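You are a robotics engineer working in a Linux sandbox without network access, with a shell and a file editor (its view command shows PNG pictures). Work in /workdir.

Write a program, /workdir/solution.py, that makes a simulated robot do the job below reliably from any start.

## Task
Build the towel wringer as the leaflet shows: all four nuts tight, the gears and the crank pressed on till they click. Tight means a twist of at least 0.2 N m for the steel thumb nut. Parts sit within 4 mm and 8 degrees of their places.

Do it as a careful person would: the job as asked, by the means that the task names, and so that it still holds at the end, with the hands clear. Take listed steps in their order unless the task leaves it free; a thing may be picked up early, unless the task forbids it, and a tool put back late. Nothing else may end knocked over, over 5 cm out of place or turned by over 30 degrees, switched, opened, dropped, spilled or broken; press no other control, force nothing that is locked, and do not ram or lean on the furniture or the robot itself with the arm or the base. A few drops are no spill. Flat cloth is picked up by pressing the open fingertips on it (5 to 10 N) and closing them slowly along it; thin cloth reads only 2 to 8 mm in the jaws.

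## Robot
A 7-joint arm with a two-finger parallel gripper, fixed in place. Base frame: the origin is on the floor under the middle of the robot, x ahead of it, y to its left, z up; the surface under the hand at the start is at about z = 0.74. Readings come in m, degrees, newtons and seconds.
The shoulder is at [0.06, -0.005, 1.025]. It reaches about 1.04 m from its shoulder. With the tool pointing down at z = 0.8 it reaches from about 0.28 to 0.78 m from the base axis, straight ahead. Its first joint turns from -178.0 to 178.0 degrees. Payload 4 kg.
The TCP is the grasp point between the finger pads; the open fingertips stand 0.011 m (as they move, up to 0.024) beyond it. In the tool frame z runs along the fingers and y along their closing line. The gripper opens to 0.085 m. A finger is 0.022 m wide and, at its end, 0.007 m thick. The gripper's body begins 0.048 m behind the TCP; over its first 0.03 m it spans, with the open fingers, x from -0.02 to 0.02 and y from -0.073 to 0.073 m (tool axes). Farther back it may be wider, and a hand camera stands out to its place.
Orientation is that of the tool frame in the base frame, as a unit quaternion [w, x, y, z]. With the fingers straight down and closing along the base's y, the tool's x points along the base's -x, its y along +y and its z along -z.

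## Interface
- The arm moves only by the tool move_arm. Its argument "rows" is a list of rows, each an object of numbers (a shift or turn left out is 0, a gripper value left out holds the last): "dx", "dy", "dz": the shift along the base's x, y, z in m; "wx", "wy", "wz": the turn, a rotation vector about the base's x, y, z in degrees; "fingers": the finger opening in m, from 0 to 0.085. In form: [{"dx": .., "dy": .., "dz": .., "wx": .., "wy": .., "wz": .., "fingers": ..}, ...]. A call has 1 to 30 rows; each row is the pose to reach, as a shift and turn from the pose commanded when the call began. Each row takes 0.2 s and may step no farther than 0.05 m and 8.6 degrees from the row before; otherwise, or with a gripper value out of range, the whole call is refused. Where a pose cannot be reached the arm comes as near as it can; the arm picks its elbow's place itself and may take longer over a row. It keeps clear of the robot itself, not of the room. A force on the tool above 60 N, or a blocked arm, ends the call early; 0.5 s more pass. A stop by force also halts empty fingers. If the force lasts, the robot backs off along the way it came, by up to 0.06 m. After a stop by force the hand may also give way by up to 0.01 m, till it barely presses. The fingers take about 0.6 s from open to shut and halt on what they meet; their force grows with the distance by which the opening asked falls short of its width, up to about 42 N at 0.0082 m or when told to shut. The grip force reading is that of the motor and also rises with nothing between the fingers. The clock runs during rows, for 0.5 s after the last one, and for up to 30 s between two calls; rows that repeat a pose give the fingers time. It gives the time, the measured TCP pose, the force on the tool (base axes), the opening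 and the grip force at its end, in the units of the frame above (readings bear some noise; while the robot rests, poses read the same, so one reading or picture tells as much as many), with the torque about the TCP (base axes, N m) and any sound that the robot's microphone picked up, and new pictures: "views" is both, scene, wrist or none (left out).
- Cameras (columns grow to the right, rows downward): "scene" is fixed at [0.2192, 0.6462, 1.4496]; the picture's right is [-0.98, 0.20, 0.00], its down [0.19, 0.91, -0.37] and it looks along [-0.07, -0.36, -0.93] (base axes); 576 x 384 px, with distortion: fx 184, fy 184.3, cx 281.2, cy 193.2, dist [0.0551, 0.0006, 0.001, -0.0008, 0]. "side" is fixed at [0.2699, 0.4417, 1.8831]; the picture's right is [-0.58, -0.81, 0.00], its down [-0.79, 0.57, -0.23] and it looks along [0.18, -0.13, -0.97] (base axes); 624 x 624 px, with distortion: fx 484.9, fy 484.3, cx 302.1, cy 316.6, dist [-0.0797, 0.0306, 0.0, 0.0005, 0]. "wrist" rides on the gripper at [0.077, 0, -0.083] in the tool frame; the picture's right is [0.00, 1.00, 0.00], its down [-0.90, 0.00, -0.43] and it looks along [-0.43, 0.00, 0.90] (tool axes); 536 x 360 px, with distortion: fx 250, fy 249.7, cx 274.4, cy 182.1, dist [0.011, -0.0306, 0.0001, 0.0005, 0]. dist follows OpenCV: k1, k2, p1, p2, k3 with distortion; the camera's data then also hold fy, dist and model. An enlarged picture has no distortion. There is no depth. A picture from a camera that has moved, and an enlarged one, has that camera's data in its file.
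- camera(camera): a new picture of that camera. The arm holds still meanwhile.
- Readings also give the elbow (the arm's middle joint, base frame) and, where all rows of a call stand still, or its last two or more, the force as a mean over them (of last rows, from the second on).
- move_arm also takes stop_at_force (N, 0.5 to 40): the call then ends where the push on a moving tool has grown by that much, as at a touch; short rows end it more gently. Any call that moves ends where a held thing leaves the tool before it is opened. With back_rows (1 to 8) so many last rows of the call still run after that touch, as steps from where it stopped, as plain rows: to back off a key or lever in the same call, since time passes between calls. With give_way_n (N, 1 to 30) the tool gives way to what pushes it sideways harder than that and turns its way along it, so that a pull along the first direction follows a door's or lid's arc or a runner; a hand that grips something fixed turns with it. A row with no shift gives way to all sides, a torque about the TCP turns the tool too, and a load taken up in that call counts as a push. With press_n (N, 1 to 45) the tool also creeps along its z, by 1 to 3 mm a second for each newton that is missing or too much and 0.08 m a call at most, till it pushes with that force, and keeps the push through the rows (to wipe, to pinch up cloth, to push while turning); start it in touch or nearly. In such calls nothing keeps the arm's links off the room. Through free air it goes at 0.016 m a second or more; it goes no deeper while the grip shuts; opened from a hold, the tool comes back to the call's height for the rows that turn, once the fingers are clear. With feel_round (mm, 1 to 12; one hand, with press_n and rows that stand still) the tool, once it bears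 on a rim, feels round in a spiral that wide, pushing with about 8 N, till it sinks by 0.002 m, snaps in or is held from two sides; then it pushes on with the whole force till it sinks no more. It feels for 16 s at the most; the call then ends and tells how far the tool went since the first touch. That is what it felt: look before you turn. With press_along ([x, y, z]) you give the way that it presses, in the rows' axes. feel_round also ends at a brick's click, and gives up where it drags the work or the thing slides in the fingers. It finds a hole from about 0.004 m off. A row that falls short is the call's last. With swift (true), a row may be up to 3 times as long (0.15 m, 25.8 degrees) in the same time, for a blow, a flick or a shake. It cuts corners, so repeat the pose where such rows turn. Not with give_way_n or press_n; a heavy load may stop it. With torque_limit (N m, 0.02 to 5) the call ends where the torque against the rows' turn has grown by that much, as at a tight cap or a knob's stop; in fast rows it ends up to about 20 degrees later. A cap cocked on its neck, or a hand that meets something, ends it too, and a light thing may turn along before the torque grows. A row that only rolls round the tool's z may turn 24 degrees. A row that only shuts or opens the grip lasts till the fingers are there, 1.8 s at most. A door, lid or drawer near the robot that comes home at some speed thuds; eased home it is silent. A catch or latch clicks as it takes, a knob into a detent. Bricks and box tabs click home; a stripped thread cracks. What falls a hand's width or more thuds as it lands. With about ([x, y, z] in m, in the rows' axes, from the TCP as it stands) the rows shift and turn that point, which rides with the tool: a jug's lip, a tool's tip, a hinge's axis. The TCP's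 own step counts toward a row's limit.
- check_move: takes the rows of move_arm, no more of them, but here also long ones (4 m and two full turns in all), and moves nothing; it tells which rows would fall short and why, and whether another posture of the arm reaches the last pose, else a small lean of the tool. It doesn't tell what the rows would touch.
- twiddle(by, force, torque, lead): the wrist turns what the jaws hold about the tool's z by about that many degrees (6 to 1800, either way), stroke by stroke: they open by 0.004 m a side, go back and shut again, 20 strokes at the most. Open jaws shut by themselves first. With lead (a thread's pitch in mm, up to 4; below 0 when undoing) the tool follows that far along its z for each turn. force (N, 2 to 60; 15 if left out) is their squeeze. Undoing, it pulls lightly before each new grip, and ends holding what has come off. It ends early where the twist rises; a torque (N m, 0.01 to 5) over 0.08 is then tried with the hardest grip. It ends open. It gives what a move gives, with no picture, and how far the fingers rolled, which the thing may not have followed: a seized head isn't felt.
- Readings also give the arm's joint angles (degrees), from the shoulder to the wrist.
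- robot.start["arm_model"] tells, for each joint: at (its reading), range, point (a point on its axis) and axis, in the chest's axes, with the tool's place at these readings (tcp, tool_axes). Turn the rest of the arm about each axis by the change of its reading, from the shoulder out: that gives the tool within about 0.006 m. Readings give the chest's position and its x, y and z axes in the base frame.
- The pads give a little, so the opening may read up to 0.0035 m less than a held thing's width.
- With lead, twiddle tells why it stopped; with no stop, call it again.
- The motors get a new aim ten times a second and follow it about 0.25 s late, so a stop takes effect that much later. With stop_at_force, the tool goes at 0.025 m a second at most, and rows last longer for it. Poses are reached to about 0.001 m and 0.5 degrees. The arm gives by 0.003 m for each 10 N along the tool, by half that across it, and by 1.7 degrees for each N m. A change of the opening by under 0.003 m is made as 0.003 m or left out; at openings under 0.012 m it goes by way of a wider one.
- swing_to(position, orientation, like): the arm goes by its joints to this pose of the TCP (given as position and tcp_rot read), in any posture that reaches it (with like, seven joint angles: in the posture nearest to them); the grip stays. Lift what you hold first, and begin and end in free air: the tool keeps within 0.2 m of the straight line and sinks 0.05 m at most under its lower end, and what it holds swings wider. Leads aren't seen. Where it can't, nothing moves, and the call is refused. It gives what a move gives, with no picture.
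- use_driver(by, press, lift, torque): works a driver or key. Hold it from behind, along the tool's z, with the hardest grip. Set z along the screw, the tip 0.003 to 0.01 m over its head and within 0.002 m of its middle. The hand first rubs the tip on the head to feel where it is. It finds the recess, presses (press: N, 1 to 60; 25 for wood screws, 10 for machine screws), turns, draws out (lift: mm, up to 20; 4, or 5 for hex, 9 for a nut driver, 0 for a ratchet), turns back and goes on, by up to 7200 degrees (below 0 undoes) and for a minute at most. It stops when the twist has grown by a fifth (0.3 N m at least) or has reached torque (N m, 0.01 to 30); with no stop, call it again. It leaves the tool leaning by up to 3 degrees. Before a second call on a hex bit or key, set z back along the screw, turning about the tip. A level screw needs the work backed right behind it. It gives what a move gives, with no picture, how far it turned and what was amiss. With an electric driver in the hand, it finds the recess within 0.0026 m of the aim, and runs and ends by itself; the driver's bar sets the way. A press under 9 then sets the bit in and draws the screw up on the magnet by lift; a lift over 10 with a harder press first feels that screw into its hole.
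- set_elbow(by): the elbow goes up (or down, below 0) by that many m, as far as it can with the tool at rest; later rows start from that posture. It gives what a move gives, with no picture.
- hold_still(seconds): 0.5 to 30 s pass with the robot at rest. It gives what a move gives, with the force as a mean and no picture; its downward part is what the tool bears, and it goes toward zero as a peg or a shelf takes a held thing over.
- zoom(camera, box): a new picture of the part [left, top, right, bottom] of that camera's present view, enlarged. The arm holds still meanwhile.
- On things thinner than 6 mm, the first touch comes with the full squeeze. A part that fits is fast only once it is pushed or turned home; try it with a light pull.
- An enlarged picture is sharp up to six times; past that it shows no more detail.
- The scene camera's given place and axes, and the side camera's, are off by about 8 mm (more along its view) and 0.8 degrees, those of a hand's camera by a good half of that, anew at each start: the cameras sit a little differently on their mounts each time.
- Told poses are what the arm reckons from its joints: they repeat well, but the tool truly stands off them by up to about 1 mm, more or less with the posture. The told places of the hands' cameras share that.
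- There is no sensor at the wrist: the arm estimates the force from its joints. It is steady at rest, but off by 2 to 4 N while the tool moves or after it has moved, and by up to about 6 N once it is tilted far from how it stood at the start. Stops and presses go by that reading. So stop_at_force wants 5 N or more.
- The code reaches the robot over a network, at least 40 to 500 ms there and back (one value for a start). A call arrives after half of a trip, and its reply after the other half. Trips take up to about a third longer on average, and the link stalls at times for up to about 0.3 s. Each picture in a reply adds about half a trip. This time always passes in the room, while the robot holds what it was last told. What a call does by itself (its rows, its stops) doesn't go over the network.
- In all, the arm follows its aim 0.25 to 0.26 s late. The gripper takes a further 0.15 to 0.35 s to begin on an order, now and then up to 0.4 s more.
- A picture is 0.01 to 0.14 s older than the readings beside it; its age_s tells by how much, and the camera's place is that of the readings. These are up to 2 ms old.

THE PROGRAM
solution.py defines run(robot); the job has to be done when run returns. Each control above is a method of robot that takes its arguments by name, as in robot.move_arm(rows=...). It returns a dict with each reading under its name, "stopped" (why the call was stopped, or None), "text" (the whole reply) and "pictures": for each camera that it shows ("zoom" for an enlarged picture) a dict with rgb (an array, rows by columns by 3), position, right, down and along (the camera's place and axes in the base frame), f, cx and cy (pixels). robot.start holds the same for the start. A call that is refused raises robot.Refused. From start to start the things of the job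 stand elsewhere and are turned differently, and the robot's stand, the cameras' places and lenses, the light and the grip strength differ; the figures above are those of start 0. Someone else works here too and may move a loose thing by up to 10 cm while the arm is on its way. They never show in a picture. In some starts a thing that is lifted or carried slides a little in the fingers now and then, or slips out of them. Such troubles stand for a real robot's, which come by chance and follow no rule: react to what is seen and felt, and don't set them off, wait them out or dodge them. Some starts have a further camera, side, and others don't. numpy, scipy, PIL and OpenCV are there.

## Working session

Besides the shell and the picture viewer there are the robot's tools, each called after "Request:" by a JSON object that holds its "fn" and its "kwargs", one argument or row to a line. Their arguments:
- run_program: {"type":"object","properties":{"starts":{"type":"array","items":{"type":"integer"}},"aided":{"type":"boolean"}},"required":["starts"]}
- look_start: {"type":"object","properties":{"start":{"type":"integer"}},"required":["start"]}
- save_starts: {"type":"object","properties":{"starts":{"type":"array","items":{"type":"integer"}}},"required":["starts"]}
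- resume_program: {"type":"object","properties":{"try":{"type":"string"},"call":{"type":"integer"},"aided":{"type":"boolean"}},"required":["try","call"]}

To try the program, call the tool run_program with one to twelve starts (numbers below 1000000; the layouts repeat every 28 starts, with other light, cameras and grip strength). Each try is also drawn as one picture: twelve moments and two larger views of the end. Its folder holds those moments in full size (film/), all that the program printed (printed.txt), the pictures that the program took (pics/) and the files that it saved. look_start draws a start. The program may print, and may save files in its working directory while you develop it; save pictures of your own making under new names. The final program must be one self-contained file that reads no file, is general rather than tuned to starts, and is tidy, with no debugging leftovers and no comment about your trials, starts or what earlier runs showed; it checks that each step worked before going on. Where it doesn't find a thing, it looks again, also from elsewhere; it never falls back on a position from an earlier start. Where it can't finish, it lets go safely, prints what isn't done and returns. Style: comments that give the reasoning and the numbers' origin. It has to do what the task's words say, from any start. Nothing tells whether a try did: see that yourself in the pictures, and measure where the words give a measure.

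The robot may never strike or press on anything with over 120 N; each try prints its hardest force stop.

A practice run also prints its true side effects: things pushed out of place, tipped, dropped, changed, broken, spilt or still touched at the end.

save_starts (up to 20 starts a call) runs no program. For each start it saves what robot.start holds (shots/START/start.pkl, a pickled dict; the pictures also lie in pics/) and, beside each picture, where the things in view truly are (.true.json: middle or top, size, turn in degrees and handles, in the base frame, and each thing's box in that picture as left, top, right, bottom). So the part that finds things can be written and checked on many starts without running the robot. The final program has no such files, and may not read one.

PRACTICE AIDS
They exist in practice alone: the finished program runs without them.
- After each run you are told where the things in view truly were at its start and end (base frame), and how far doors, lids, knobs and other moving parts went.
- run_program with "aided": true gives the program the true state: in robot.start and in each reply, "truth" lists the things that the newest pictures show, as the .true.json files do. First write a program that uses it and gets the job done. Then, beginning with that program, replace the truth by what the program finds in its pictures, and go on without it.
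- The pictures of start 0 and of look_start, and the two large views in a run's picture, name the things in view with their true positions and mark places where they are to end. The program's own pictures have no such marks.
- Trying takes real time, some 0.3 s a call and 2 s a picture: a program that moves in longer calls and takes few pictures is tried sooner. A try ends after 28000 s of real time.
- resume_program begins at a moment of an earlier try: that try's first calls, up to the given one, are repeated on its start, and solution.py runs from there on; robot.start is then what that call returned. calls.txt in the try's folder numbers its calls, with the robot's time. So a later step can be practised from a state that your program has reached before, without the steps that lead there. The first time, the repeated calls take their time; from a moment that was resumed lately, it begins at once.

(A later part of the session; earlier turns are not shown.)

```bash
cd /workdir && cat src/c_parts.py src/d_arm.py
```

```text
# ---------------------------------------------------------------------------------------------
# The kit. Sizes were measured by fitting these shapes to enlarged pictures from several sides.
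# ---------------------------------------------------------------------------------------------

SIDES = (1, -1)
CORNERS = tuple(itertools.product(SIDES, SIDES))


def slab(half_x, half_y, bottom, top):
    return Box((-half_x, half_x), (-half_y, half_y), (bottom, top))


def mirrored(xs, ys, zs):
    """A box and those of its mirror images in x and y that differ from it."""
    spans = {(tuple(sorted(s * np.array(xs))), tuple(sorted(t * np.array(ys)))) for s, t in CORNERS}
    return [Box(x, y, zs) for x, y in sorted(spans)]


def lathe(*profile, at=(0, 0)):
    """A turned piece with the given (z, radius) profile."""
    return [Rod((*at, a[0]), (*at, b[0]), a[1], b[1])
            for a, b in zip(profile, profile[1:]) if a[0] != b[0]]


def holes(places, radius, *heights):
    return [((*place, z), Z, radius) for place in places for z in heights]


class Kind:
    """What is known of one kind of thing.

    body maps materials to the solids by which it is sought; the first one leads the search.
    details are further solids. period is the turn about its z that leaves it unchanged (0 if it
    is round). It is laid out turned by laid, with its lowest point raised over the table; tipped
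    lists the other turns in which it can come to rest.
    """

    def __init__(self, name, count, body, details=(), rims=(), period=180, step=1.5,
                 laid=(0 * Z,), raised=0, tipped=(), skin=None):
        self.name, self.count, self.period = name, count, period
        solids = [solid for group in body.values() for solid in group]
        self.shape = Shape(solids + list(details), rims, step)
        self.rough = Shape(solids, rims, self.shape.radius / 7)
        self.skin = skin or {name: self.inside(group) for name, group in body.items()}
        self.anchor = np.mean(next(iter(self.skin.values())), axis=0)
        self.laid = [self.resting(turn(rotvec), raised) for rotvec in laid]
        self.rests = [self.resting(turn(rotvec), 0) for rotvec in (*laid, *tipped)]

    @staticmethod
    def inside(solids):
        shape = Shape(solids, step=100)
        points = np.random.default_rng(0).uniform(shape.corners.min(0), shape.corners.max(0),
                                                  (1500, 3))
        return points[shape.distance(points) < -0.5][:30]

    def resting(self, pose, height):
        return shift(z=height - apply(pose, self.shape.corners)[:, 2].min()) @ pose


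UPRIGHT_X, STUD_Y, PEG_Y = 100, 28, 66.1
STUDS = [(s * UPRIGHT_X, t * STUD_Y) for s, t in CORNERS]
PEGS = [(s * UPRIGHT_X, t * PEG_Y) for s, t in CORNERS]

FRAME = Kind(
    "frame", 1, step=4,
    body={"green": [slab(125, 70, 0, 11), *mirrored((92.2, 107.8), (-35.6, 35.6), (1, 64.3)),
                    *mirrored((92.2, 107.8), (12.8, 35.6), (64.3, 152.5)),
                    *mirrored((92.2, 107.8), (35.6, 84.7), (84, 94.3))]},
    details=[*mirrored((82.8, 85.6), (-32, 32), (1, 14.3)),
             *mirrored((24.6, 82.8), (29.2, 32), (1, 14.3)),
             *[rod for at in STUDS for rod in
               lathe((152.5, 6), (180, 6), (180, 2.9), (200.5, 2.9), (202, 2), at=at)],
             *[rod for at in PEGS for rod in lathe((94.3, 2.8), (106, 2.8), (108, 1.6), at=at)]])
PAN = Kind(
    "drip pan", 1, step=2, tipped=(180 * X, 90 * X),
    body={"grey": [slab(76, 23, 0, 1.6), *mirrored((-76, 76), (25, 27), (1.6, 21)),
                   *mirrored((78, 80), (-23, 23), (1.6, 21))]})
BLOCK = Kind(
    "bearing block", 2, step=1, tipped=(90 * X, 90 * Y, 180 * X),
    body={"brass": [slab(11.35, 11.85, 0, 11.7), *mirrored((-11.35, 11.35), (6.7, 11.85), (11.7, 26)),
                    *mirrored((8.7, 11.35), (11.85, 16.9), (0, 26))]})
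LOWER_ROLLER = Kind(
    "lower roller", 1, period=0, step=2, laid=(90 * Y,), raised=5.6,
    body={"white": lathe((-86, 22), (86, 22))},
    details=[*lathe((-113.5, 5.9), (-88, 5.9), (-88, 20), (-86, 22)),
             *lathe((86, 22), (88, 20), (88, 5.9), (113.5, 5.9), (113.5, 5), (127.5, 5),
                    (127.5, 4), (142.5, 4), (143.5, 3))])
UPPER_ROLLER = Kind(
    "upper roller", 1, period=0, step=2, laid=(90 * Y,), raised=5.6,
    body={"blue": lathe((-86, 22), (86, 22))},
    details=[*[rod for s in SIDES for rod in lathe(*[(s * z, r) for z, r in (
                 (86, 22), (88, 20), (88, 15), (90.3, 15), (90.3, 11.7), (109, 11.7), (109, 5.9),
                 (113.5, 5.9))])],
             *lathe((113.5, 5), (123.5, 5), (124.5, 4))])
BOARD = Kind(
    "feed board", 2, step=2, raised=18, body={"wood": [slab(113, 22, 0, 8)]},
    rims=holes([(s * UPRIGHT_X, 0) for s in SIDES], 3.8, 0, 8))
SADDLE = Kind(
    "pressure saddle", 2, step=1, tipped=(90 * X, 90 * Y, 143 * X, 128 * Y, 180 * X),
    body={"white": [slab(11.4, 11.9, 4.7, 13.8), *mirrored((8.7, 11.4), (11.9, 16.9), (4.7, 13.8)),
                    *lathe((13.8, 4.9), (22, 4.9))]},
    details=[*mirrored((-8.6, 8.6), (8, 11.8), (0, 4.7)), *lathe((22, 4.9), (24, 3.5))])
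SPRING = Kind(
    "spring", 2, period=0, step=1, raised=1, tipped=(90 * Y,),
    body={"red": lathe((1, 8.7), (25, 8.7))}, rims=holes([(0, 0)], 5.4, 1, 25))
BRIDGE = Kind(
    "bridge", 1, step=2, raised=18, rims=holes(STUDS, 3.9, 0, 8),
    body={"green": [slab(86.3, 16, 0, 8), *mirrored((86.3, 114), (-39.9, 39.9), (0, 8))]})
NUT = Kind(
    "thumb nut", 4, period=0, step=1, tipped=(90 * Y,),
    body={"grey": lathe((0, 11.5), (1.2, 12.4), (14.6, 11.9))}, rims=holes([(0, 0)], 3.2, 0, 14.6),
    skin={"hole": np.array([14 * Z]), "grey": ring(14 * Z, Z, 8, np.inf)[0]})
GEAR = Kind(
    "gear", 2, period=0, body={"black": lathe((0, 22.6), (10, 22.6))},
    rims=holes([(0, 0)], 5.3, 0, 10))
CRANK = Kind(
    "crank", 1, period=360, laid=(90 * X, -90 * X, 0 * X), rims=holes([(0, 0)], 4.1, 0, 16),
    body={"brown": lathe((13, 9), (45, 9.4), at=(61, 0)),
          "green": [*lathe((0, 11), (16, 11)), Box((8, 61), (-7, 7), (0, 7))]},
    details=[*lathe((0, 7), (7, 7), (7, 6), (13, 9), at=(61, 0)),
             *lathe((45, 9.4), (56, 5.9), at=(61, 0))])

# The rollers look alike end for end but for these shaft ends, which take the gears.
SHAFT_ENDS = {LOWER_ROLLER: Shape(lathe((128, 4), (143, 4)), step=1),
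              UPPER_ROLLER: Shape(lathe((115, 5), (124, 5)), step=1)}

# An A3 sheet that leans back by 30 degrees, ruled into three rows.
LEAFLET = Kind(
    "leaflet", 1, period=360, step=10, laid=(60 * X,),
    body={"print": [Box((-210, 210), (0, 297), (-1.5, 0)), Box((-203, 203), (8, 94), (0, 0.2)),
                    Box((-203, 203), (181, 267), (0, 0.2))]},
    skin={"print": np.array([(x, y, 0) for x in range(-175, 176, 25) for y in (25, 70)])})

# What stays on the table, in the axes of the thing that it bears.
FIXTURES = {
    LEAFLET: Shape([Box((-210, 210), (0, 297), (-120, -2))], step=10),
    BRIDGE: Shape([slab(60, 24, -18, -14), *mirrored((47, 60), (-24, 24), (-14, 0))], step=4),
    BOARD: Shape([slab(70, 24, -18, -14), *mirrored((57, 70), (-38, 38), (-14, 0))], step=4),
    **dict.fromkeys(SHAFT_ENDS, Shape([Box((14, 28), (-40, 40), (-68, 68))], step=4))}

# The large ones come first, as each find hides its pixels from the later searches.
KINDS = (FRAME, LEAFLET, BRIDGE, UPPER_ROLLER, LOWER_ROLLER, BOARD, CRANK, GEAR, BLOCK, SPRING,
         PAN, SADDLE, NUT)

ON_TABLE = (5, 5, 0.01, 0.01, 0.01, 8)     # doubt about the pose of a thing that lies there


def scan(view, kind, rest):
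    """Likely poses, with their scores, of a kind that lies as rest does."""
    blockers = view.hand + view.blockers
    view = view.halved if kind.shape.radius > 100 else view
    free = ~view.silhouette(blockers)
    anchor = apply(rest, kind.anchor)
    scale = view.scale(view.on_level(view.middle, anchor[2])[0])
    material, points = next(iter(kind.skin.items()))
    girth = max(0.3, 0.3 * scale * np.median(np.std(points, axis=0)))
    like = cv2.GaussianBlur(view.paint(material) * free, (0, 0), girth)
    edgy = cv2.GaussianBlur(view.edge_maps.max(0) * free, (0, 0), 0.4 * scale * kind.shape.radius)
    stride = 2 if len(points) > 1 else 1
    spots = view.on_level(
        stride * np.argwhere(((like > 0.45) & (edgy > 0.08))[::stride, ::stride])[:, ::-1],
        anchor[2])
    spots = spots[norm(spots - SHOULDER, axis=1) < 1200]
    # What is hidden or outside the picture counts neither for nor much against a pose.
    layers = [np.where(free, layer, 0.2) for layer in view.edge_maps]
    layers += [np.where(free, view.paint(name), 0.3) for name in kind.skin]
    layers = np.pad(np.float32(layers), ((0, 0), (1, 1), (1, 1)), constant_values=0.25)
    period = kind.period if abs(rest[2, 2]) > 0.99 else 360 if kind.period else 180
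    yaws = np.arange(0, max(period, 1), np.degrees(2.5 / (scale * kind.shape.radius)))
    found = []
    # Within a tile the outline is seen from much the same side.
    tiles = (spots[:, :2] // 150) @ (1, 100)
    for tile in (spots[tiles == key] for key in np.unique(tiles)):
        moves = np.float32((tile - tile.mean(0)) @ view.pose[:3, :3]).T[:, :, None]

        def gather(points, layer):
            x, y, z = moves + np.float32((points - view.eye) @ view.pose[:3, :3]).T[:, None]
            column, row = (
                (along / z * np.float32(focal) + np.float32(middle + 1.5)).clip(0, int(size) + 1)
                .astype(np.int32) for along, focal, middle, size
                in zip((x, y), view.focal, view.middle, view.size))
            return layers.take((np.int32(layer) * layers.shape[1] + row) * layers.shape[2]
                               + column).mean(1)

        for yaw in yaws:
            pose = shift(*tile.mean(0)) @ turn(yaw * Z) @ shift(*-anchor) @ rest
            if kind is LEAFLET and abs(wrap(heading(pose[:, 1]) - heading(tile[0]))) > 50:
                continue        # it stands facing the reader
            points, _, normals = view.trace(kind.rough, pose)
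            some = slice(None, None, len(points) // 70 + 1)
            score = gather(points[some], np.round(heading(normals[some].T) / 22.5) % 8)
            for layer, skin in enumerate(kind.skin.values(), 8):
                score *= gather(apply(pose, skin), layer) ** (1 / len(kind.skin))
            found += [(score[k], tile[k], yaw)
                      for k in np.argsort(-score)[:max(3, 200 // len(yaws))] if score[k] > 0.08]
    peaks = []
    for score, spot, yaw in sorted(found, key=first, reverse=True):
        if all(norm(spot - other) > 15 or abs(wrap(yaw - turned, period or 1)) > 40
               for _, other, turned in peaks):
            peaks.append((score, spot, yaw))
            if len(peaks) == kind.count + 3:
                break
    return [(score, shift(*spot) @ turn(yaw * Z) @ shift(*-anchor) @ rest)
            for score, spot, yaw in peaks]


def likeness(views, kind, pose):
    """How well (0-1) the colours at a pose suit the kind."""
    shares = []
    for name, skin in kind.skin.items():
        values = []
        for view in views:
            points = apply(pose, skin)
            column, row = view.project(points[view.sees(points)]).round().astype(int).T
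            values += list(view.paint(name)[row, column])
        shares.append(np.mean(values) if values else 0.3)
    return np.prod(shares) ** (1 / len(shares))


def candidates(views, kind, rests):
    """Poses of a kind that the views bear out together, the best first, with their scores."""
    found = []
    guesses = [guess for view in views for rest in rests for guess in scan(view, kind, rest)]
    for _, guess in sorted(guesses, key=first, reverse=True)[:6 + 6 * kind.count]:
        pose, support = fit(views, kind.shape, guess, ON_TABLE, (6, 4, 2))
        found.append((support * likeness(views, kind, pose), pose))
    return sorted(found, key=first, reverse=True)


# ---------------------------------------------------------------------------------------------
# The arm and the hand.
# ---------------------------------------------------------------------------------------------

# The lengths follow from robot.start["arm_model"]; the limits are its ranges less a reserve.
SHOULDER = np.array([60.0, 0.0, 1025.0])
UPPER_ARM, FOREARM, WRIST_TO_TCP = 420.8, 314.3, 309.5
JOINT_LIMITS = np.array([170, 120, 170, 140, 160, 112, 160])
STRAIGHTEST_ELBOW = 12

# The hand camera's nominal pose in the tool frame, for choosing where to look from.
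CAMERA = from_axes(Y, (-0.903, 0, -0.429), (-0.429, 0, 0.903), (77, 0, -83))
FINGERS_DOWN = turn(180 * X)
WIDE_OPEN = 85


class Trouble(Exception):
    """A step did not work out; the message tells what was seen or felt."""


def fingertip(opening):
    """How far the fingertips stand beyond the TCP: they swing on links 57 mm long."""
    return 24 - 57.15 * (0.9945 - np.sqrt(1 - ((opening / 2 - 6) / 57.15) ** 2))


@lru_cache(maxsize=None)
def finger_shape(opening):
    tip, half = fingertip(opening), opening / 2
    return Shape([*mirrored((-11, 11), (half, half + 7.5), (tip - 38, tip)),
                  *mirrored((-8, 8), (half + 7, half + 15), (tip - 38, tip - 6)),
                  *mirrored((-14, 14), (half + 1, half + 32), (tip - 64, tip - 36)),
                  *mirrored((-20, 20), (0.6 * half, 62 + 0.13 * opening), (-110, tip - 59)),
                  slab(20, 40, -110, -68)], step=5)


# The gripping faces of the open fingers, as the camera shows them.
PAD_FACES = Shape(mirrored((-11, 11), (42.85, 42.9), (-26.5, 10.9)), step=1)


# The gripper's base, the wrist, and the camera housings on it.
WRIST_SHAPE = Shape([*lathe((-90, 39), (-135, 39), (-135, 48), (-360, 48)),
                     Box((38, 100), (-13, 13), (-130, -80)), Box((38, 80), (-47, 47), (-176, -137)),
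                     Box((-54, -38), (-17, 17), (-136, -99))], step=10)


def tool_pose(joints):
    pose = shift(*SHOULDER)
    for angle, axis, link in zip(joints, (Z, Y, -Z, Y, -Z, Y, -Z),
                                 (0, UPPER_ARM, 0, FOREARM, 0, WRIST_TO_TCP, 0)):
        pose = pose @ turn(angle * axis) @ shift(z=link)
    return pose @ turn(180 * Z)


def posture(pose, bend=1):
    """Joint angles for a tool pose, elbow up and wrist bent to the side bend; None if none."""
    wrist = pose[:3, 3] - WRIST_TO_TCP * pose[:3, 2] - SHOULDER
    cos = (wrist @ wrist - UPPER_ARM ** 2 - FOREARM ** 2) / (2 * UPPER_ARM * FOREARM)
    if abs(cos) > np.cos(np.radians(STRAIGHTEST_ELBOW)):
        return None
    bearing, elbow = heading(wrist), np.degrees(np.arccos(cos))
    shoulder = (heading((wrist[2], norm(wrist[:2])))
                - heading((UPPER_ARM + FOREARM * cos, FOREARM * np.sqrt(1 - cos ** 2))))
    rest = (turn(bearing * Z) @ turn((shoulder + elbow) * Y))[:3, :3].T @ pose[:3, :3]
    joints = np.array([bearing, shoulder, 0, elbow, -heading(bend * rest[:, 2]),
                       bend * angle_between(rest[:, 2], Z), heading(bend * rest[2])])
    return joints if np.all(np.abs(joints) <= JOINT_LIMITS) else None


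def strain(joints):
    """How awkward a posture is: near a limit, with a stretched elbow or a straight wrist."""
    return (np.sum((joints / JOINT_LIMITS) ** 6) + max(0, 1.6 - joints[3] / 25)
            + max(0, 3 - abs(joints[5]) / 8) + 3 * (joints[5] < 0))


def best_posture(pose):
    """The posture with the wrist bent the usual way, else the other one, else None."""
    usual = posture(pose)
    return posture(pose, -1) if usual is None else usual


def between(start, end, step, turn_step=8.0):
    """Poses evenly spaced on the straight way after start, up to end."""
    move, rotvec = end[:3, 3] - start[:3, 3], rotvec_of(end @ inv(start))
    count = max(1, int(np.ceil(max(norm(move) / step, norm(rotvec) / turn_step))))
    return [shift(*move * k / count) @ turn(rotvec * k / count, start[:3, 3]) @ start
            for k in range(1, count + 1)]


class Arm:
    """The robot's calls, in mm and poses.

    Rows count from the pose last commanded, which is not told, and round which the arm scatters
    by 0.3 mm. It is kept in aim: taken from the reading where the robot has set it itself, and
    then bettered by the mean of further readings.
    """

    def __init__(self, robot):
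        self.robot, self.reply = robot, robot.start
        self.aim, self.readings = self.pose, 1
        self.heard = ""

    @property
    def pose(self):
        pose = shift(*1000 * np.array(self.reply["position"]))
        pose[:3, :3] = Rotation.from_quat(np.roll(self.reply["tcp_rot"], -1)).as_matrix()
        return pose

    @property
    def joints(self):
        return np.array(self.reply["joint angles"])

    @property
    def opening(self):
        return 1000 * self.reply["width"]

    def call(self, name, **arguments):
        """Make a call that moves the arm; gives why it was stopped, or None."""
        try:
            self.reply = getattr(self.robot, name)(**arguments)
        except self.robot.Refused as refusal:
            raise Trouble(f"{name} was refused: {refusal}") from None
        self.aim, self.readings = self.pose, 1
        self.heard += str(self.reply.get("heard", ""))
        return self.reply["stopped"]

    def trim(self):
        """Count the last reading toward aim; the tool must stand free."""
        self.readings = min(self.readings + 1, 4)
        miss = np.r_[(self.pose - self.aim)[:3, 3], rotvec_of(self.pose @ inv(self.aim))]
        miss /= self.readings
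        self.aim = shift(*miss[:3]) @ turn(miss[3:], self.aim[:3, 3]) @ self.aim

    def follow(self, poses, opening=None, **options):
        for done in range(0, len(poses), 30):
            part, rows, readings = poses[done:done + 30], [], self.readings
            for pose in part:
                values = np.r_[(pose - self.aim)[:3, 3] / 1000, rotvec_of(pose @ inv(self.aim))]
                rows.append(dict(zip(("dx", "dy", "dz", "wx", "wy", "wz"), values.tolist())))
                if opening is not None:
                    rows[-1]["fingers"] = float(min(opening, WIDE_OPEN)) / 1000
            if self.call("move_arm", rows=rows, **options):
                break
            if set(options) <= {"stop_at_force", "torque_limit"}:
                self.aim, self.readings = part[-1], readings
        return self.reply["stopped"]

    def move(self, pose, step=30, turn_step=8.0, **options):
        """Go straight to a pose, step mm a row; the last row is doubled to let the arm settle."""
        return self.follow(between(self.aim, pose, step, turn_step) + [pose], **options)

    def grip(self, opening):
        self.follow([self.aim], opening)

    def swing(self, postures):
        """Go through postures that lie on a line in the joints."""
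        poses = [tool_pose(joints) for joints in postures]
        quaternion = np.roll(Rotation.from_matrix(poses[-1][:3, :3]).as_quat(), 1)
        try:
            return self.call("swing_to", position=(poses[-1][:3, 3] / 1000).tolist(),
                             orientation=quaternion.tolist(), like=postures[-1].tolist())
        except Trouble:
            # Rows take the tool the same way, but leave the elbow's place to the arm.
            return self.follow([pose for start, end in zip([self.aim] + poses, poses)
                                for pose in between(start, end, 30)] + poses[-1:])
```

```bash
cd /workdir && cat src/e_scene.py src/f_grasp.py
```

```text
# ---------------------------------------------------------------------------------------------
# What stands where, and the ways between.
# ---------------------------------------------------------------------------------------------

class Thing:
    def __init__(self, kind, pose):
        self.kind, self.pose = kind, pose
        self.built_in = None        # its pose in the frame's axes, once it is there

    @property
    def centre(self):
        return apply(self.pose, self.kind.shape.centre)


def gap(bodies, others, enough=30.0):
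    """The least distance between two lists of (shape, pose), up to enough."""
    for one, two in itertools.product(bodies, others):
        apart = norm(apply(one[1], one[0].centre) - apply(two[1], two[0].centre))
        if apart < one[0].radius + two[0].radius + max(enough, 0):
            for (shape, pose), (other, other_pose) in ((one, two), (two, one)):
                points = apply(inv(pose) @ other_pose, other.feelers)
                near = np.all(np.abs(points - shape.centre) < shape.half + max(enough, 0), axis=1)
                if near.any():
                    enough = min(enough, shape.distance(points[near]).min())
    return enough


def lowest(bodies):
    return min(apply(pose, shape.corners)[:, 2].min() for shape, pose in bodies)


def hand_bodies(pose, opening):
    return [(finger_shape(round(opening)), pose), (WRIST_SHAPE, pose)]


def around_shoulder(bearing, radius, height):
    return apply(turn(bearing * Z), (radius, 0, height)) + SHOULDER * (1, 1, 0)


def from_shoulder(point):
    """A point's bearing and level distance from the shoulder."""
    return heading(point - SHOULDER), norm((point - SHOULDER)[:2])


def looking(eye, target, roll=0):
    """The tool pose for a look from eye at target; unrolled, the camera is on the far side."""
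    along = unit(target - eye)
    right = unit(np.cross(np.cross(along, np.cross(eye - SHOULDER, Z)), along))
    return from_axes(right, np.cross(along, right), along, eye) @ turn(roll * Z) @ inv(CAMERA)


def raised(pose, height, bend):
    """The posture for a pose taken up to a height, and in or out as far as the arm needs."""
    wrist = apply(pose, -WRIST_TO_TCP * Z)
    out = unit((wrist - SHOULDER) * (1, 1, 0))
    for way in (0, -10, -25, 25, -50, 50, -90, 90, -150):
        joints = posture(shift(*way * out) @ shift(z=max(0, height - pose[2, 3])) @ pose, bend)
        if joints is not None:
            return joints
    return None


class Scene:
    def __init__(self):
        self.table = 740.0
        self.things = []
        self.fixtures = []      # (shape, pose) of the racks and of the leaflet's prop
        self.frame = None
        self.extent = None      # the outline of where the kit lay at first

    def of(self, kind):
        return [thing for thing in self.things if thing.kind is kind]

    def bodies(self, *left_out):
        return [(thing.kind.shape, thing.pose) for thing in self.things if thing not in left_out]

    def move(self, thing, pose):
        thing.pose = pose
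        for other in self.things:
            if thing is self.frame and other.built_in is not None:
                other.pose = pose @ other.built_in

    def admits(self, thing):
        """Whether a new thing's place is not taken by a known one."""
        return (gap([(thing.kind.shape, thing.pose)], self.bodies(), 1) > -2
                and all(norm(thing.centre - other.centre) > 12 for other in self.things))

    def room(self, bodies, *left_out, enough=30.0):
        """How far some bodies keep from the table and from all on it, up to enough."""
        return gap(bodies, self.bodies(*left_out) + self.fixtures,
                   min(enough, lowest(bodies) - self.table))


# ---------------------------------------------------------------------------------------------
# Where the parts go, and how to hold them for it.
# ---------------------------------------------------------------------------------------------

class Seat:
    """A part's place in the frame's axes; the gears are at the frame's +x end.

    The part comes in against the direction out, and can first catch on something entry mm from
    home. Where the hand can't follow it all the way, it may slide the last drop mm by itself.
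    The last thread mm are screwed.
    """

    def __init__(self, kind, pose, entry, drop=0, thread=0, out=Z):
        self.kind, self.pose, self.out = kind, pose, out
        self.entry, self.drop, self.thread = entry, drop, thread


LOWER_SHAFT, UPPER_SHAFT = shift(z=82.5) @ turn(90 * Y), shift(z=126.5) @ turn(90 * Y)

# In the leaflet's order. The heights are the parts' sizes added up.
SEATS = [Seat(PAN, shift(z=12), 3),
         *[Seat(BLOCK, shift(s * UPRIGHT_X, 0, 65), 88, drop=24) for s in SIDES],
         Seat(LOWER_ROLLER, LOWER_SHAFT, 30),
         *[Seat(BOARD, shift(0, s * PEG_Y, 95), 13) for s in SIDES],
         Seat(UPPER_ROLLER, UPPER_SHAFT, 36),
         *[Seat(SADDLE, shift(s * UPRIGHT_X, 0, 138), 15, drop=10) for s in SIDES],
         *[Seat(SPRING, shift(s * UPRIGHT_X, 0, 152), 10) for s in SIDES],
         Seat(BRIDGE, shift(z=180), 22),
         *[Seat(NUT, shift(*at, 188), 14, thread=6) for at in STUDS],
         Seat(GEAR, shift(113) @ LOWER_SHAFT, 31, out=X),
         Seat(GEAR, shift(113) @ UPPER_SHAFT, 12, out=X),
         Seat(CRANK, shift(127.5) @ LOWER_SHAFT, 16, out=X)]

Grasp = namedtuple("Grasp", "pose width point cost")    # pose: the tool's, in the part's axes
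Station = namedtuple("Station", "pose play drop")       # the part's pose; mm of finger room, of fall
Plan = namedtuple("Plan", "cost thing grasp pick place")


def pinches(point, closing, approach, width, depths, cost=0.0, leans=range(-180, 180, 15),
            lean_cost=0.02):
    """Grasps round a point: leaning about the closing line, with the tips depths beyond it."""
    grasps = []
    for side, lean, (rank, depth) in itertools.product(SIDES, leans, enumerate(depths)):
        pose = (from_axes(np.cross(side * closing, approach), side * closing, approach, point)
                @ turn(lean * Y) @ shift(z=depth - fingertip(width)))
        grasps.append(Grasp(pose, width, np.array(point, float),
                            cost + 0.5 * rank + lean_cost * min(abs(lean), 60)))
    return grasps


def bar_pinches(middle, along, approach, width, depths, offsets, rolls=(0,)):
    """Grasps across a long part, best near its middle and with one end in the camera's view."""
    grasps = []
    for offset, roll in itertools.product(offsets, rolls):
        rolled = apply(turn(roll * along), approach)
        for grasp in pinches(middle + offset * along, np.cross(rolled, along), rolled, width, depths,
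                             abs(offset) / 30 + abs(roll) / 3, range(-50, 51, 10), 0.01):
            ends = apply(inv(grasp.pose @ CAMERA), middle + np.outer(SIDES, 110 * along))
            shown = np.any(np.abs(ends[:, 1]) < 0.66 * ends[:, 2])
            grasps.append(grasp._replace(cost=grasp.cost + 2 * (not shown)))
    return grasps


GRASPS = {
    PAN: bar_pinches(11 * Z, X, -Z, 54, (2, -2), (0, 15, 30)),
    BLOCK: (pinches(13 * Z, X, -Z, 23, (-2, 4)) + pinches(13 * Z, Y, -Z, 34, (4, -2), 1)
            + pinches(13 * Z, Z, X, 26, (4, -2), 1)),
    LOWER_ROLLER: bar_pinches(3 * Z, Z, X, 44, (12, 7), (0, 10, -10)),
    UPPER_ROLLER: bar_pinches(0 * Z, Z, X, 44, (12, 7), (0, 10, -10)),
    BOARD: bar_pinches(4 * Z, X, -Z, 44, (8, 5, 2, -1), (0, 20, 35, 90),
                       (0, 6, -6, 12, -12, 18, -18, 24, -24, 28, -28)),
    SADDLE: pinches(9.3 * Z, X, -Z, 23, (2, -1)) + pinches(9.3 * Z, Y, -Z, 34, (4, -1), 1),
    SPRING: pinches(13 * Z, X, -Z, 17.5, (3, -1)),
    BRIDGE: bar_pinches(4 * Z, X, -Z, 32, (8, 5, 2, -1), (0, 15, 28)),
    NUT: pinches(7.3 * Z, X, -Z, 25.5, (3, 0, -3)),
    GEAR: pinches(5 * Z, X, -Z, 44, (3, 0, -2, -4)),
    CRANK: pinches(8 * Z, Y, -Z, 22, (5, 1, -2)) + pinches(61 * X + 30 * Z, X, -Z, 18.5, (8, 4, 1), 1),
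}


def likes(kind, pose):
    """The poses in which a kind looks the same as in this one."""
    return [pose @ turn(angle * Z) for angle in range(0, 360, kind.period or 10)]


def reaches(poses, grasp):
    """(effort, part's pose) for those of the poses at which the arm can hold the grasp."""
    found = []
    for pose in poses:
        tool = pose @ grasp.pose
        joints = best_posture(tool) if tool[2, 2] < -0.2 else None
        if joints is not None:
            found.append((strain(joints) + 1 + tool[2, 2] + 3 * abs(tool[2, 1]), pose))
    return sorted(found, key=first)


def finger_play(scene, thing, pose, grasp, way, plays):
    """By how much the fingers can be open at a grasp and on the way from it; None if not at all."""
    for play in plays:
        opening = grasp.width + play
        tool = pose @ grasp.pose
        if (scene.room(hand_bodies(tool, grasp.width), thing, enough=2) >= 1.2
                and gap(hand_bodies(tool, opening), [(thing.kind.shape, pose)], 2) >= 0.5
                and all(scene.room(hand_bodies(shift(*share * way) @ tool, opening), thing,
                                   enough=2) >= 1.2 for share in (0, 0.1, 0.25, 0.6, 1))):
            return play
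    return None


def picks_of(scene, thing, grasp, reached):
    """(effort, Station) for those of the reached poses at which the fingers get at a thing."""
    for effort, pose in reached:
        back = -60 * (pose @ grasp.pose)[:3, 2]
        if best_posture(shift(*back) @ pose @ grasp.pose) is not None:
            play = finger_play(scene, thing, pose, grasp, back, (14, 9, 5))
            if play:
                yield effort + (14 - play) / 8, Station(pose, play, 0)


def places_of(scene, thing, grasp, reached, seat):
    """(effort, Station) for those of the reached poses at which the fingers can leave a thing."""
    way = scene.frame.pose[:3, :3] @ seat.out * (seat.entry + 30) if seat else 40 * Z
    for effort, pose in reached:
        if best_posture(shift(*way) @ pose @ grasp.pose) is not None:
            for drop in range(0, (seat.drop if seat else 0) + 1, 2):
                play = finger_play(scene, thing, shift(z=drop) @ pose, grasp, way, (8,))
                if play:
                    yield effort + drop / 12, Station(pose, play, drop)


def plan_move(scene, thing, start, goal, seat=None):
    """The best Plan to take a thing from start to goal (its seat, or a place on the table)."""
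    kind = thing.kind
    starts, goals = likes(kind, start), likes(kind, goal)
    options = []
    for grasp in GRASPS[kind]:
        # A nut is turned about the tool's z; the crank is pushed on by its hub.
        if seat and (kind is NUT and grasp.pose[2, 2] > -0.999 or kind is CRANK and grasp.point[0]):
            continue
        picks = reaches(starts, grasp)
        places = picks and reaches(goals, grasp)
        if places:
            options.append((grasp.cost + picks[0][0] + places[0][0], grasp, picks, places))
    best = None
    for hope, grasp, picks, places in sorted(options, key=first):
        if best and hope > best.cost - 0.2:
            break
        pick = min(itertools.islice(picks_of(scene, thing, grasp, picks), 4), key=first, default=None)
        place = pick and next(places_of(scene, thing, grasp, places, seat), None)
        if place and (not best or grasp.cost + pick[0] + place[0] < best.cost):
            best = Plan(grasp.cost + pick[0] + place[0], thing, grasp, pick[1], place[1])
    return best


def free_spots(scene, thing):
    """Spots in easy reach with the most room round them. Amid the kit, there is surely table."""
    spots = [around_shoulder(bearing, radius, scene.table)
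             for bearing in range(-120, 121, 4) for radius in range(400, 641, 30)]
    spots = np.array([spot for spot in spots
                      if cv2.pointPolygonTest(scene.extent, tuple(spot[:2]), True) > 15])
    room = np.min([shape.distance(apply(inv(pose), spots + height * Z)) - height / 2
                   for shape, pose in scene.bodies(thing) + scene.fixtures for height in (5, 90)], 0)
    merit = np.minimum(room, thing.kind.shape.radius + 50) - norm(spots - thing.centre, axis=1) / 25
    chosen = []
    for spot in spots[np.argsort(-merit)]:
        if all(norm(spot - other) > 55 for other in chosen):
            chosen.append(spot)
    return chosen[:5]


def stopovers(scene, thing, rests):
    """Poses in which a thing can be put down, the handiest first."""
    kind = thing.kind
    for spot, rest in itertools.product(free_spots(scene, thing), rests):
        period = (kind.period or 1) if abs(rest[2, 2]) > 0.99 else 360
        for yaw in range(0, period, 45):
            pose = (shift(*spot) @ turn((from_shoulder(spot)[0] + yaw) * Z)
                    @ shift(*-apply(rest, kind.shape.centre)[:2]) @ rest)
            if gap([(kind.shape, pose)], scene.bodies(thing) + scene.fixtures) > 12:
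                yield pose


def plan_stopover(scene, thing, seat):
    """A Plan that puts a thing down where it can be gripped anew for its seat, or None."""
    goal, rests = scene.frame.pose @ seat.pose, thing.kind.rests
    for pose in stopovers(scene, thing, rests[:len(thing.kind.laid)][::-1]):
        plan = plan_move(scene, thing, thing.pose, pose)
        if plan and plan_move(scene, thing, pose, goal, seat):
            return plan
    # What lies on its head is turned over in two goes, by way of its side.
    for pose in stopovers(scene, thing, [rest for rest in rests if abs(rest[2, 2]) < 0.1]):
        plan = thing.pose[2, 2] < -0.3 and plan_move(scene, thing, thing.pose, pose)
        if plan:
            return plan
    return None


# The frame is slid by a grip across both posts of one upright, with the palm above its studs.
FRAME_GRASP = Grasp(shift(UPRIGHT_X, 0, 164) @ FINGERS_DOWN, 72, np.array([UPRIGHT_X, 0, 150]), 0)


def handy(pose, spare):
    """Whether the arm reaches the nuts and gears of a frame at this pose, with spare mm in hand."""
    tools = [shift(*at, 255) @ FINGERS_DOWN for at in STUDS]
    tools += [shift(out, 0, height) @ turn(-30 * Y) @ from_axes(Z, Y, -X, 27 * X)
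              for out, height in ((118, 82), (180, 82), (160, 126))]
    for tool, way in itertools.product(tools, spare * np.array([X, -X, Y, -Y])):
        moved = pose @ shift(*way) @ tool
        if tool[2, 2] < -0.99:      # a nut takes the hand at any roll
            moved = shift(*moved[:3, 3]) @ turn(from_shoulder(moved[:3, 3])[0] * Z) @ FINGERS_DOWN
        joints = posture(moved)
        if joints is None or joints[3] < 20:
            return False
    return True


def plan_slide(scene):
    """The least slide that makes the frame handy: its poses, and the loose things in its way.

    It is drawn by one end and turns about the other, which asks little torque of the fingers. The
    poses have the gripped end at +x.
    """
    frame, options = scene.frame, []
    riding = [thing for thing in scene.things if thing is frame or thing.built_in is not None]
    small = [thing for thing in scene.things if thing.kind.shape.radius < 70 and thing not in riding]
    for start, angle, pull in itertools.product(likes(FRAME, frame.pose), range(-80, 81, 5),
                                                range(-100, 141, 10)):
        way = [start @ turn(share * angle * Z, -UPRIGHT_X * X) @ shift(share * pull)
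               for share in np.linspace(0, 1, 9)]
        options.append((abs(angle) / 30 + norm((way[-1] - start)[:3, 3]) / 50, way))
    best = None
    for cost, way in sorted(options, key=first):
        if best and cost > best[0]:
            break
        bodies = [(FRAME.rough, pose) for pose in way[1:]]
        if (max(from_shoulder(apply(pose, UPRIGHT_X * X))[1] for pose in way) < 665
                and any(handy(pose, 10) for pose in likes(FRAME, way[-1]))
                and gap(bodies, scene.bodies(*riding, *small) + scene.fixtures) > 10):
            blocking = [thing for thing in small if gap(bodies, [(thing.kind.shape, thing.pose)]) < 14]
            if not best or cost + 2 * len(blocking) < best[0]:
                best = cost + 2 * len(blocking), way, blocking
    if not best:
        raise Trouble("there is no room to bring the frame within reach")
    return best[1:]
```

```bash
cd /workdir && cat src/g_look.py src/h_work.py
```

```text
# ---------------------------------------------------------------------------------------------
# Getting about and finding things.
# ---------------------------------------------------------------------------------------------

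BUMP = 15                               # N; well over the drift of the force reading
SURE = 0.22                             # edge support times colour likeness that counts as seen


class Scout:
    """Moves the hand through free air, and keeps the scene up to date with the hand's camera."""

    def __init__(self, robot):
        self.robot, self.arm, self.scene = robot, Arm(robot), Scene()
        self.held, self.hold = None, None       # the thing in the fingers, and its pose there
        self.mount = np.eye(4)
        picture = robot.camera(camera="wrist")["pictures"]["wrist"]
        # Above the fingers, most of the first picture is table.
        self.white = np.median(picture["rgb"][60:240].reshape(-1, 3), axis=0)
        self.lens = View(picture, self.mount, self.white)
        self.camera = inv(self.arm.pose) @ self.lens.told

    def passable(self, poses, margin):
        for pose in poses:
            bodies = hand_bodies(pose, self.arm.opening)
            if self.held:
                bodies.append((self.held.kind.shape, pose @ self.hold))
            if self.scene.room(bodies, self.held, enough=margin) < margin:
                return False
        return True

    def open_to(self, opening):
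        if abs(opening - self.arm.opening) > 1.5:
            self.arm.grip(opening)

    def travel(self, goal):
        """Go up, over and down to a pose, no higher than the things on the way ask for."""
        arm, joints = self.arm, best_posture(goal)
        if joints is None:
            raise Trouble("a pose is out of reach")
        if np.abs(joints - arm.joints).max() < 30:
            if self.passable(between(arm.aim, goal, 12), 60):
                return self.freely(arm.move(goal))
            if self.passable(between(arm.aim, goal, 12), 3):
                return self.ease(goal)
        for height in self.scene.table + np.arange(70, 520, 30):
            up = raised(arm.aim, height, np.sign(arm.joints[5]) or 1)
            over = raised(goal, height, np.sign(joints[5]))
            if height <= arm.aim[2, 3]:
                up, above = arm.joints, arm.aim
            elif up is not None:
                above = tool_pose(up)
            if up is None or over is None:
                continue
            postures = np.linspace(up, over, 2 + int(np.abs(over - up).max() / 2.5))
            poses = [tool_pose(joints) for joints in postures]
            if (self.passable(poses, 18) and self.passable(between(arm.aim, above, 12), 1)
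                    and self.passable(between(poses[-1], goal, 12), 1)):
                break
        else:
            raise Trouble("there is no free way")
        if above is not arm.aim:
            self.freely(arm.move(above, 20))
        # A swing goes straight in the joints, as was checked, only if it neither strays nor dips.
        stray = np.array([pose[:3, 3] for pose in poses])
        stray -= np.linspace(stray[0], stray[-1], len(stray))
        pieces = 1 + int(np.sqrt(max(norm(stray, axis=1).max() / 150, -stray[:, 2].min() / 35)))
        for piece in np.array_split(postures[1:], pieces):
            self.freely(arm.swing(piece))
        if norm((goal - arm.aim)[:3, 3]) > 2:
            self.ease(goal)

    def ease(self, goal):
        """Go straight to a pose near things, slowly enough to stop at an unforeseen touch."""
        start = self.arm.aim
        if self.arm.move(goal, 15, stop_at_force=BUMP):
            stopped = self.arm.reply["stopped"]
            self.arm.move(between(self.arm.aim, start, 15)[0], 5)
            self.freely(stopped)
        self.arm.trim()

    @staticmethod
    def freely(stopped):
        if stopped:
            raise Trouble(f"a move through free air ended early ({stopped})")

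    def pixel_of(self, point):
        self.lens.pose = self.arm.pose @ self.camera @ self.mount
        self.lens.hand = hand_bodies(self.arm.pose, self.arm.opening)[:1]
        return self.lens.project(point)

    def picture(self, target=None, radius=0):
        """A new view; with a target, enlarged to radius mm round it (six times at most)."""
        if target is None:
            picture = self.robot.camera(camera="wrist")["pictures"]["wrist"]
        else:
            middle, size = self.pixel_of(target), self.lens.size
            half = np.minimum(max(30, radius * self.lens.scale(target)) * size / size[1], size / 2)
            middle = np.clip(middle, half, size - half)
            box = np.r_[middle - half, middle + half].tolist()
            picture = self.robot.zoom(camera="wrist", box=box)["pictures"]["zoom"]
        view = View(picture, self.mount, self.white)
        view.hand = hand_bodies(self.arm.pose, self.arm.opening)[:1]
        return view

    def past(self, views, *left_out):
        """The views, knowing that all things but those left out may hide something."""
        for view in views:
            view.blockers = self.scene.bodies(*left_out)
        return views

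    def overview(self, bearing, radius):
        """A look at the table from 440 mm above it, where the hand clears all that stands there."""
        eye = around_shoulder(bearing, 260 + radius / 2, self.scene.table + 440)
        return looking(eye, around_shoulder(bearing, radius, self.scene.table))

    def find_frame(self):
        """Find the frame, and calibrate the camera's mount and the table's height on it."""
        guesses, rest = [], shift(z=self.scene.table)
        self.arm.grip(WIDE_OPEN)
        for count, bearing in enumerate((-10, 25, 60, 95, -45, -80)):
            self.freely(self.arm.swing([posture(self.overview(bearing, 520))]))
            view = self.picture()
            guesses += [(score * likeness([view], FRAME, pose), pose)
                        for score, pose in scan(view, FRAME, rest)]
            score, pose = max(guesses, key=first, default=(0, None))
            log("frame", score)
            if count >= 2 and score > 0.12:
                break
        else:
            raise Trouble("the frame is not to be seen")
        middle = apply(pose, 110 * Z)
        bearing, radius = from_shoulder(middle)
        views, pad_views = [], []
        for aside, nearer, roll in ((24, 90, 0), (0, 80, 75), (0, 30, 0), (-24, 90, 0), (0, 80, -75)):
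            eye = around_shoulder(bearing + aside, max(420, radius - nearer), self.scene.table + 420)
            joints = posture(looking(eye, middle, roll))
            if joints is not None:
                self.freely(self.arm.swing([joints]))
                pad_views.append((self.picture(apply(self.arm.pose, -8 * Z), 40), self.arm.pose))
                pad_views[-1][0].hand = []
                views += [self.picture(apply(pose, (s * UPRIGHT_X, 0, 120)), 95) for s in SIDES]
        self.mount, pose = calibrate(views, FRAME.shape, pose, PAD_FACES, pad_views)
        pose, support = fit(views, FRAME.shape, pose, (1, 1, 1, 0.02, 0.02, 1), (1,))
        log("mount", self.mount[:3, 3], rotvec_of(self.mount), pose[:3, 3], heading(pose[:, 0]), support, len(views))
        if support < SURE:
            raise Trouble("the frame does not look as expected")
        self.scene.table, self.scene.frame = pose[2, 3], Thing(FRAME, pose)
        self.scene.things.append(self.scene.frame)

    def close_up(self, thing, views=(), doubt=ON_TABLE, reaches=(5, 3, 2, 1.2, 0.8)):
        """Fit a thing in a new enlarged view and the given ones: its pose, score and all views."""
        kind = thing.kind
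        views = self.past([*views, self.picture(thing.centre, kind.shape.radius + 6)], thing)
        if kind is CRANK:
            doubt = np.maximum(doubt, (0, 0, 0.7, 3, 3, 0))     # it lies on its hub and handle
        pose, _ = fit(views, kind.shape, thing.pose, doubt, reaches)
        _, support = fit(views[-1:], kind.shape, pose, doubt, ())
        log("close_up", kind.name, pose[:3, 3], (pose - thing.pose)[:3, 3], rotvec_of(pose @ inv(thing.pose)), "%.2f %.2f" % (support, likeness(views[-1:], kind, pose)))
        return pose, support, views

    def confirm(self, thing, stands):
        """Refine and score a guess in an enlarged view, from the stand that shows it best."""
        outline = apply(thing.pose, thing.kind.shape.corners)

        def merit(stand):
            return (stand[1].sees(outline, 10).mean() - norm(stand[1].eye - thing.centre) / 1500
                    + 0.03 * (norm((stand[0] - self.arm.pose)[:3, 3]) < 5))

        stand = max(stands, key=merit)[0]
        if norm((stand - self.arm.pose)[:3, 3]) > 5:
            self.travel(stand)
        thing.pose, support, views = self.close_up(thing)
        score = support * likeness(views, thing.kind, thing.pose) ** 0.6
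        if score > SURE and thing.kind in SHAFT_ENDS:
            end, ways = SHAFT_ENDS[thing.kind], [thing.pose, thing.pose @ turn(180 * X)]
            shown = [fit([self.picture(apply(way, end.centre), 30)], end, way, [0.3] * 6, (1,))[1]
                     for way in ways]
            log("ends", np.array(shown))
            thing.pose = ways[int(np.argmax(shown))]
            score = min(score, max(shown))
        return score

    def search(self, kinds, stands, fallen=False):
        """Add to the scene those missing things of the kinds that the stands' views show."""
        scene = self.scene
        for kind in kinds:
            if len(scene.of(kind)) == kind.count:
                continue
            rests = [shift(z=scene.table) @ rest for rest in kind.laid + kind.rests * fallen]
            tried = []
            for hint, pose in candidates(self.past([view for _, view in stands]), kind, rests):
                thing = Thing(kind, pose)
                plain = sum(score > 2 * SURE for score, _ in tried)
                if hint < 0.15 or len(scene.of(kind)) + plain >= kind.count:
                    break
                near = [score for score, other in tried if norm(thing.centre - other.centre) < 15]
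                if scene.admits(thing) and len(near) < 2 and sum(near) < 2 * SURE:
                    log("candidate", kind.name, "%.2f" % hint, thing.centre)
                    tried.append((hint if kind is LEAFLET else self.confirm(thing, stands), thing))
            for score, thing in sorted(tried, key=first, reverse=True):
                if score > 1.4 * SURE and len(scene.of(kind)) < kind.count and scene.admits(thing):
                    scene.things.append(thing)
                    if kind in FIXTURES and not fallen:
                        scene.fixtures.append((FIXTURES[kind], thing.pose))

    def missing(self, kinds=KINDS):
        return [kind for kind in kinds if len(self.scene.of(kind)) < kind.count]

    def survey(self, kinds=KINDS, fallen=False):
        """Look over the whole table for what is missing, then again from farther out."""
        bearing, _ = from_shoulder(self.scene.frame.centre)
        rounds = ([(aside, 420) for aside in (-66, -44, -22, 0, 22, 44)]
                  + [(aside, 700) for aside in (32, 10, -12, -36)],
                  [(aside, 620) for aside in (-60, -25, 0, 20, 50)]
                  + [(aside, 350) for aside in (66, 33, 11, -11, -33, -55, -85)])
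        for places in rounds:
            if self.missing(kinds):
                stands = []
                for aside, out in places:
                    self.travel(self.overview(bearing + aside, out))
                    stands.append((self.arm.pose, self.picture()))
                self.search(kinds, stands, fallen)


# ---------------------------------------------------------------------------------------------
# Taking things and putting them down.
# ---------------------------------------------------------------------------------------------

TOUCH = 7       # N; the force reading is off by up to 4 N while the arm moves


class Handler(Scout):
    """Grips things, keeps track of how they sit in the fingers, and sets them on the table."""

    def __init__(self, robot):
        super().__init__(robot)
        self.grasp = None
        self.gripped = None     # the pose in the fingers that the held thing is expected to keep

    def feel(self, way, step, force=TOUCH):
        """Shift the tool by way, step mm a row, or till it touches; gives the mm left to go."""
        arm = self.arm
        end, left = arm.aim[:3, 3] + way, norm(way)
        for _ in range(4):
            before, stopped = left, arm.move(shift(*left * unit(way)) @ arm.aim, step,
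                                             stop_at_force=force)
            left = (end - arm.pose[:3, 3]) @ unit(way)
            # The reading's drift can stop it too; only a real touch does so twice in one place.
            if not stopped or before - left < 1 or left < 2:
                break
            step = 1 if left < 10 else 2
        log("feel", way, "left %.1f" % left)
        return left

    def find_again(self, thing):
        """Look for a thing that is not where it was: nearby first, then all over the table."""
        bearing, radius = from_shoulder(thing.centre)
        self.scene.things.remove(thing)
        stands = []
        for aside in (8, -8):
            self.travel(self.overview(bearing + aside, np.clip(radius - 40, 400, 720)))
            self.open_to(WIDE_OPEN)
            stands.append((self.arm.pose, self.picture()))
        self.search([thing.kind], stands, fallen=True)
        self.survey([thing.kind], fallen=True)

    def take(self, plan):
        """Grip a thing as planned and lift it, looking at it till the fingers stand round it."""
        arm, thing, grasp = self.arm, plan.thing, plan.grasp
        thing.pose = plan.pick.pose
        log("take", thing.kind.name, "%.1f" % plan.cost, thing.centre, grasp.pose[:3, 3], grasp.pose[:3, 2], plan.pick.play, plan.place.drop)

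        def still_there(within):
            pose, support, _ = self.close_up(thing)
            if support < SURE or norm((pose - thing.pose)[:3, 3]) > within:
                self.ease(thing.pose @ grasp.pose @ shift(z=-55))
                self.find_again(thing)
                raise Trouble("it was no longer where it had been seen")
            thing.pose = pose

        self.open_to(grasp.width + plan.pick.play)
        self.travel(thing.pose @ grasp.pose @ shift(z=-55))
        still_there(7)
        tool = thing.pose @ grasp.pose
        self.ease(tool @ shift(z=-35))
        left = self.feel(35 * tool[:3, 2], 4)
        still_there(2.5 + thing.kind.shape.radius / 60)
        if left > 2.5:
            self.ease(tool @ shift(z=-55))
            raise Trouble("the fingers met something on their way to it")
        arm.grip(0)
        # The jaws centre it and square it up; along their faces it stays where it lay.
        off = apply(inv(arm.pose) @ thing.pose, grasp.point) - apply(inv(grasp.pose), grasp.point)
        self.held, self.grasp = thing, grasp
        self.hold = self.gripped = shift(*off * (1, 0, 1)) @ inv(grasp.pose)
        log("gripped", thing.kind.name, arm.opening, off)
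        self.check_grip()
        self.feel(8 * Z, 2, 20)
        above = raised(arm.aim, arm.aim[2, 3] + 30, np.sign(arm.joints[5]))
        self.ease(tool @ shift(z=-55) if above is None else tool_pose(above))
        self.measure_hold()

    def holding(self):
        return self.held and -5 < self.arm.opening - self.grasp.width < 3

    def check_grip(self):
        if not self.holding():
            raise Trouble(f"the fingers read {self.arm.opening:.0f} mm, not {self.grasp.width:.0f}")

    def measure_hold(self):
        """Look how the held thing sits in the fingers; gives the views, which show more besides."""
        self.check_grip()
        thing, shape, tool = self.held, self.held.kind.shape, self.arm.pose
        if shape.radius < 70:
            views = [self.picture(apply(tool @ self.hold, shape.centre), max(42, shape.radius + 5))]
        else:
            ends = apply(self.hold, np.outer(SIDES, 0.8 * shape.half * (shape.half > 70)))
            views = [self.picture(), self.picture(apply(tool, ends[np.argmax(ends[:, 0])]), 38)]
        self.past(views, thing)
        basis = tool @ shift(*apply(self.gripped, self.grasp.point))
        # One camera tells depth poorly, so the depth at which the thing was gripped holds, unless
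        # the picture is clearly better explained by its having slid.
        pose, support = fit(views, shape, tool @ self.gripped, (1.2, 0.5, 0.01, 0.3, 0.4, 0.5),
                            (2, 1.2, 0.8, 0.6), basis)
        slides = [motion((0, 0, down, 0, tilt, 0)) for down in (0, 5) for tilt in (0, 7, -7)]
        slid, better = max((fit(views, shape, basis @ slide @ inv(basis) @ tool @ self.gripped,
                                (4, 0.7, 4, 2, 8, 1), (4, 2.5, 1.5, 0.8), basis) for slide in slides),
                           key=itemgetter(1))
        log("hold", *[x for p, s in ((pose, support), (slid, better)) for d in [inv(basis) @ p @ inv(tool @ self.gripped) @ basis] for x in (d[:3, 3].round(1), rotvec_of(d).round(1), "%.2f" % s)], "SLID" * int(better > support + 0.08))
        if better > support + 0.08:
            pose, support, self.gripped = slid, better, inv(tool) @ slid
        if support < SURE:
            raise Trouble("it does not sit in the fingers as it should")
        self.hold, thing.pose = inv(tool) @ pose, pose
        return views

    def place_for(self, goal, seat=None):
        """The Station at goal for the thing as it now sits in the fingers, or None."""
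        grasp = self.grasp._replace(pose=inv(self.gripped))
        reached = reaches(likes(self.held.kind, goal), grasp)
        return next(places_of(self.scene, self.held, grasp, reached, seat), (0, None))[1]

    def has_slid(self):
        change = self.gripped @ self.grasp.pose
        return norm(rotvec_of(change)) > 3 or norm(change[:3, 3]) > 4

    def let_go(self, play):
        self.arm.grip(self.grasp.width + play)
        self.held.pose, self.held = self.arm.pose @ self.hold, None

    def put_down(self, place=None):
        """Set the held thing on the table, at a planned place or where there is room."""
        thing = self.held
        if place is None or self.has_slid():
            places = map(self.place_for, stopovers(self.scene, thing, thing.kind.rests))
            place = next(filter(None, places), place)
        if place is None:
            raise Trouble("there is no way to put it down")
        self.travel(shift(z=30) @ place.pose @ inv(self.hold))
        self.ease(shift(z=10) @ place.pose @ inv(self.hold))
        self.feel(-10.5 * Z, 1.5)
        self.let_go(place.play)
        self.ease(self.arm.aim @ shift(z=-50))
        thing.pose = place.pose
        thing.pose, support, _ = self.close_up(thing)
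        if support < 1.5 * SURE:
            self.find_again(thing)
```

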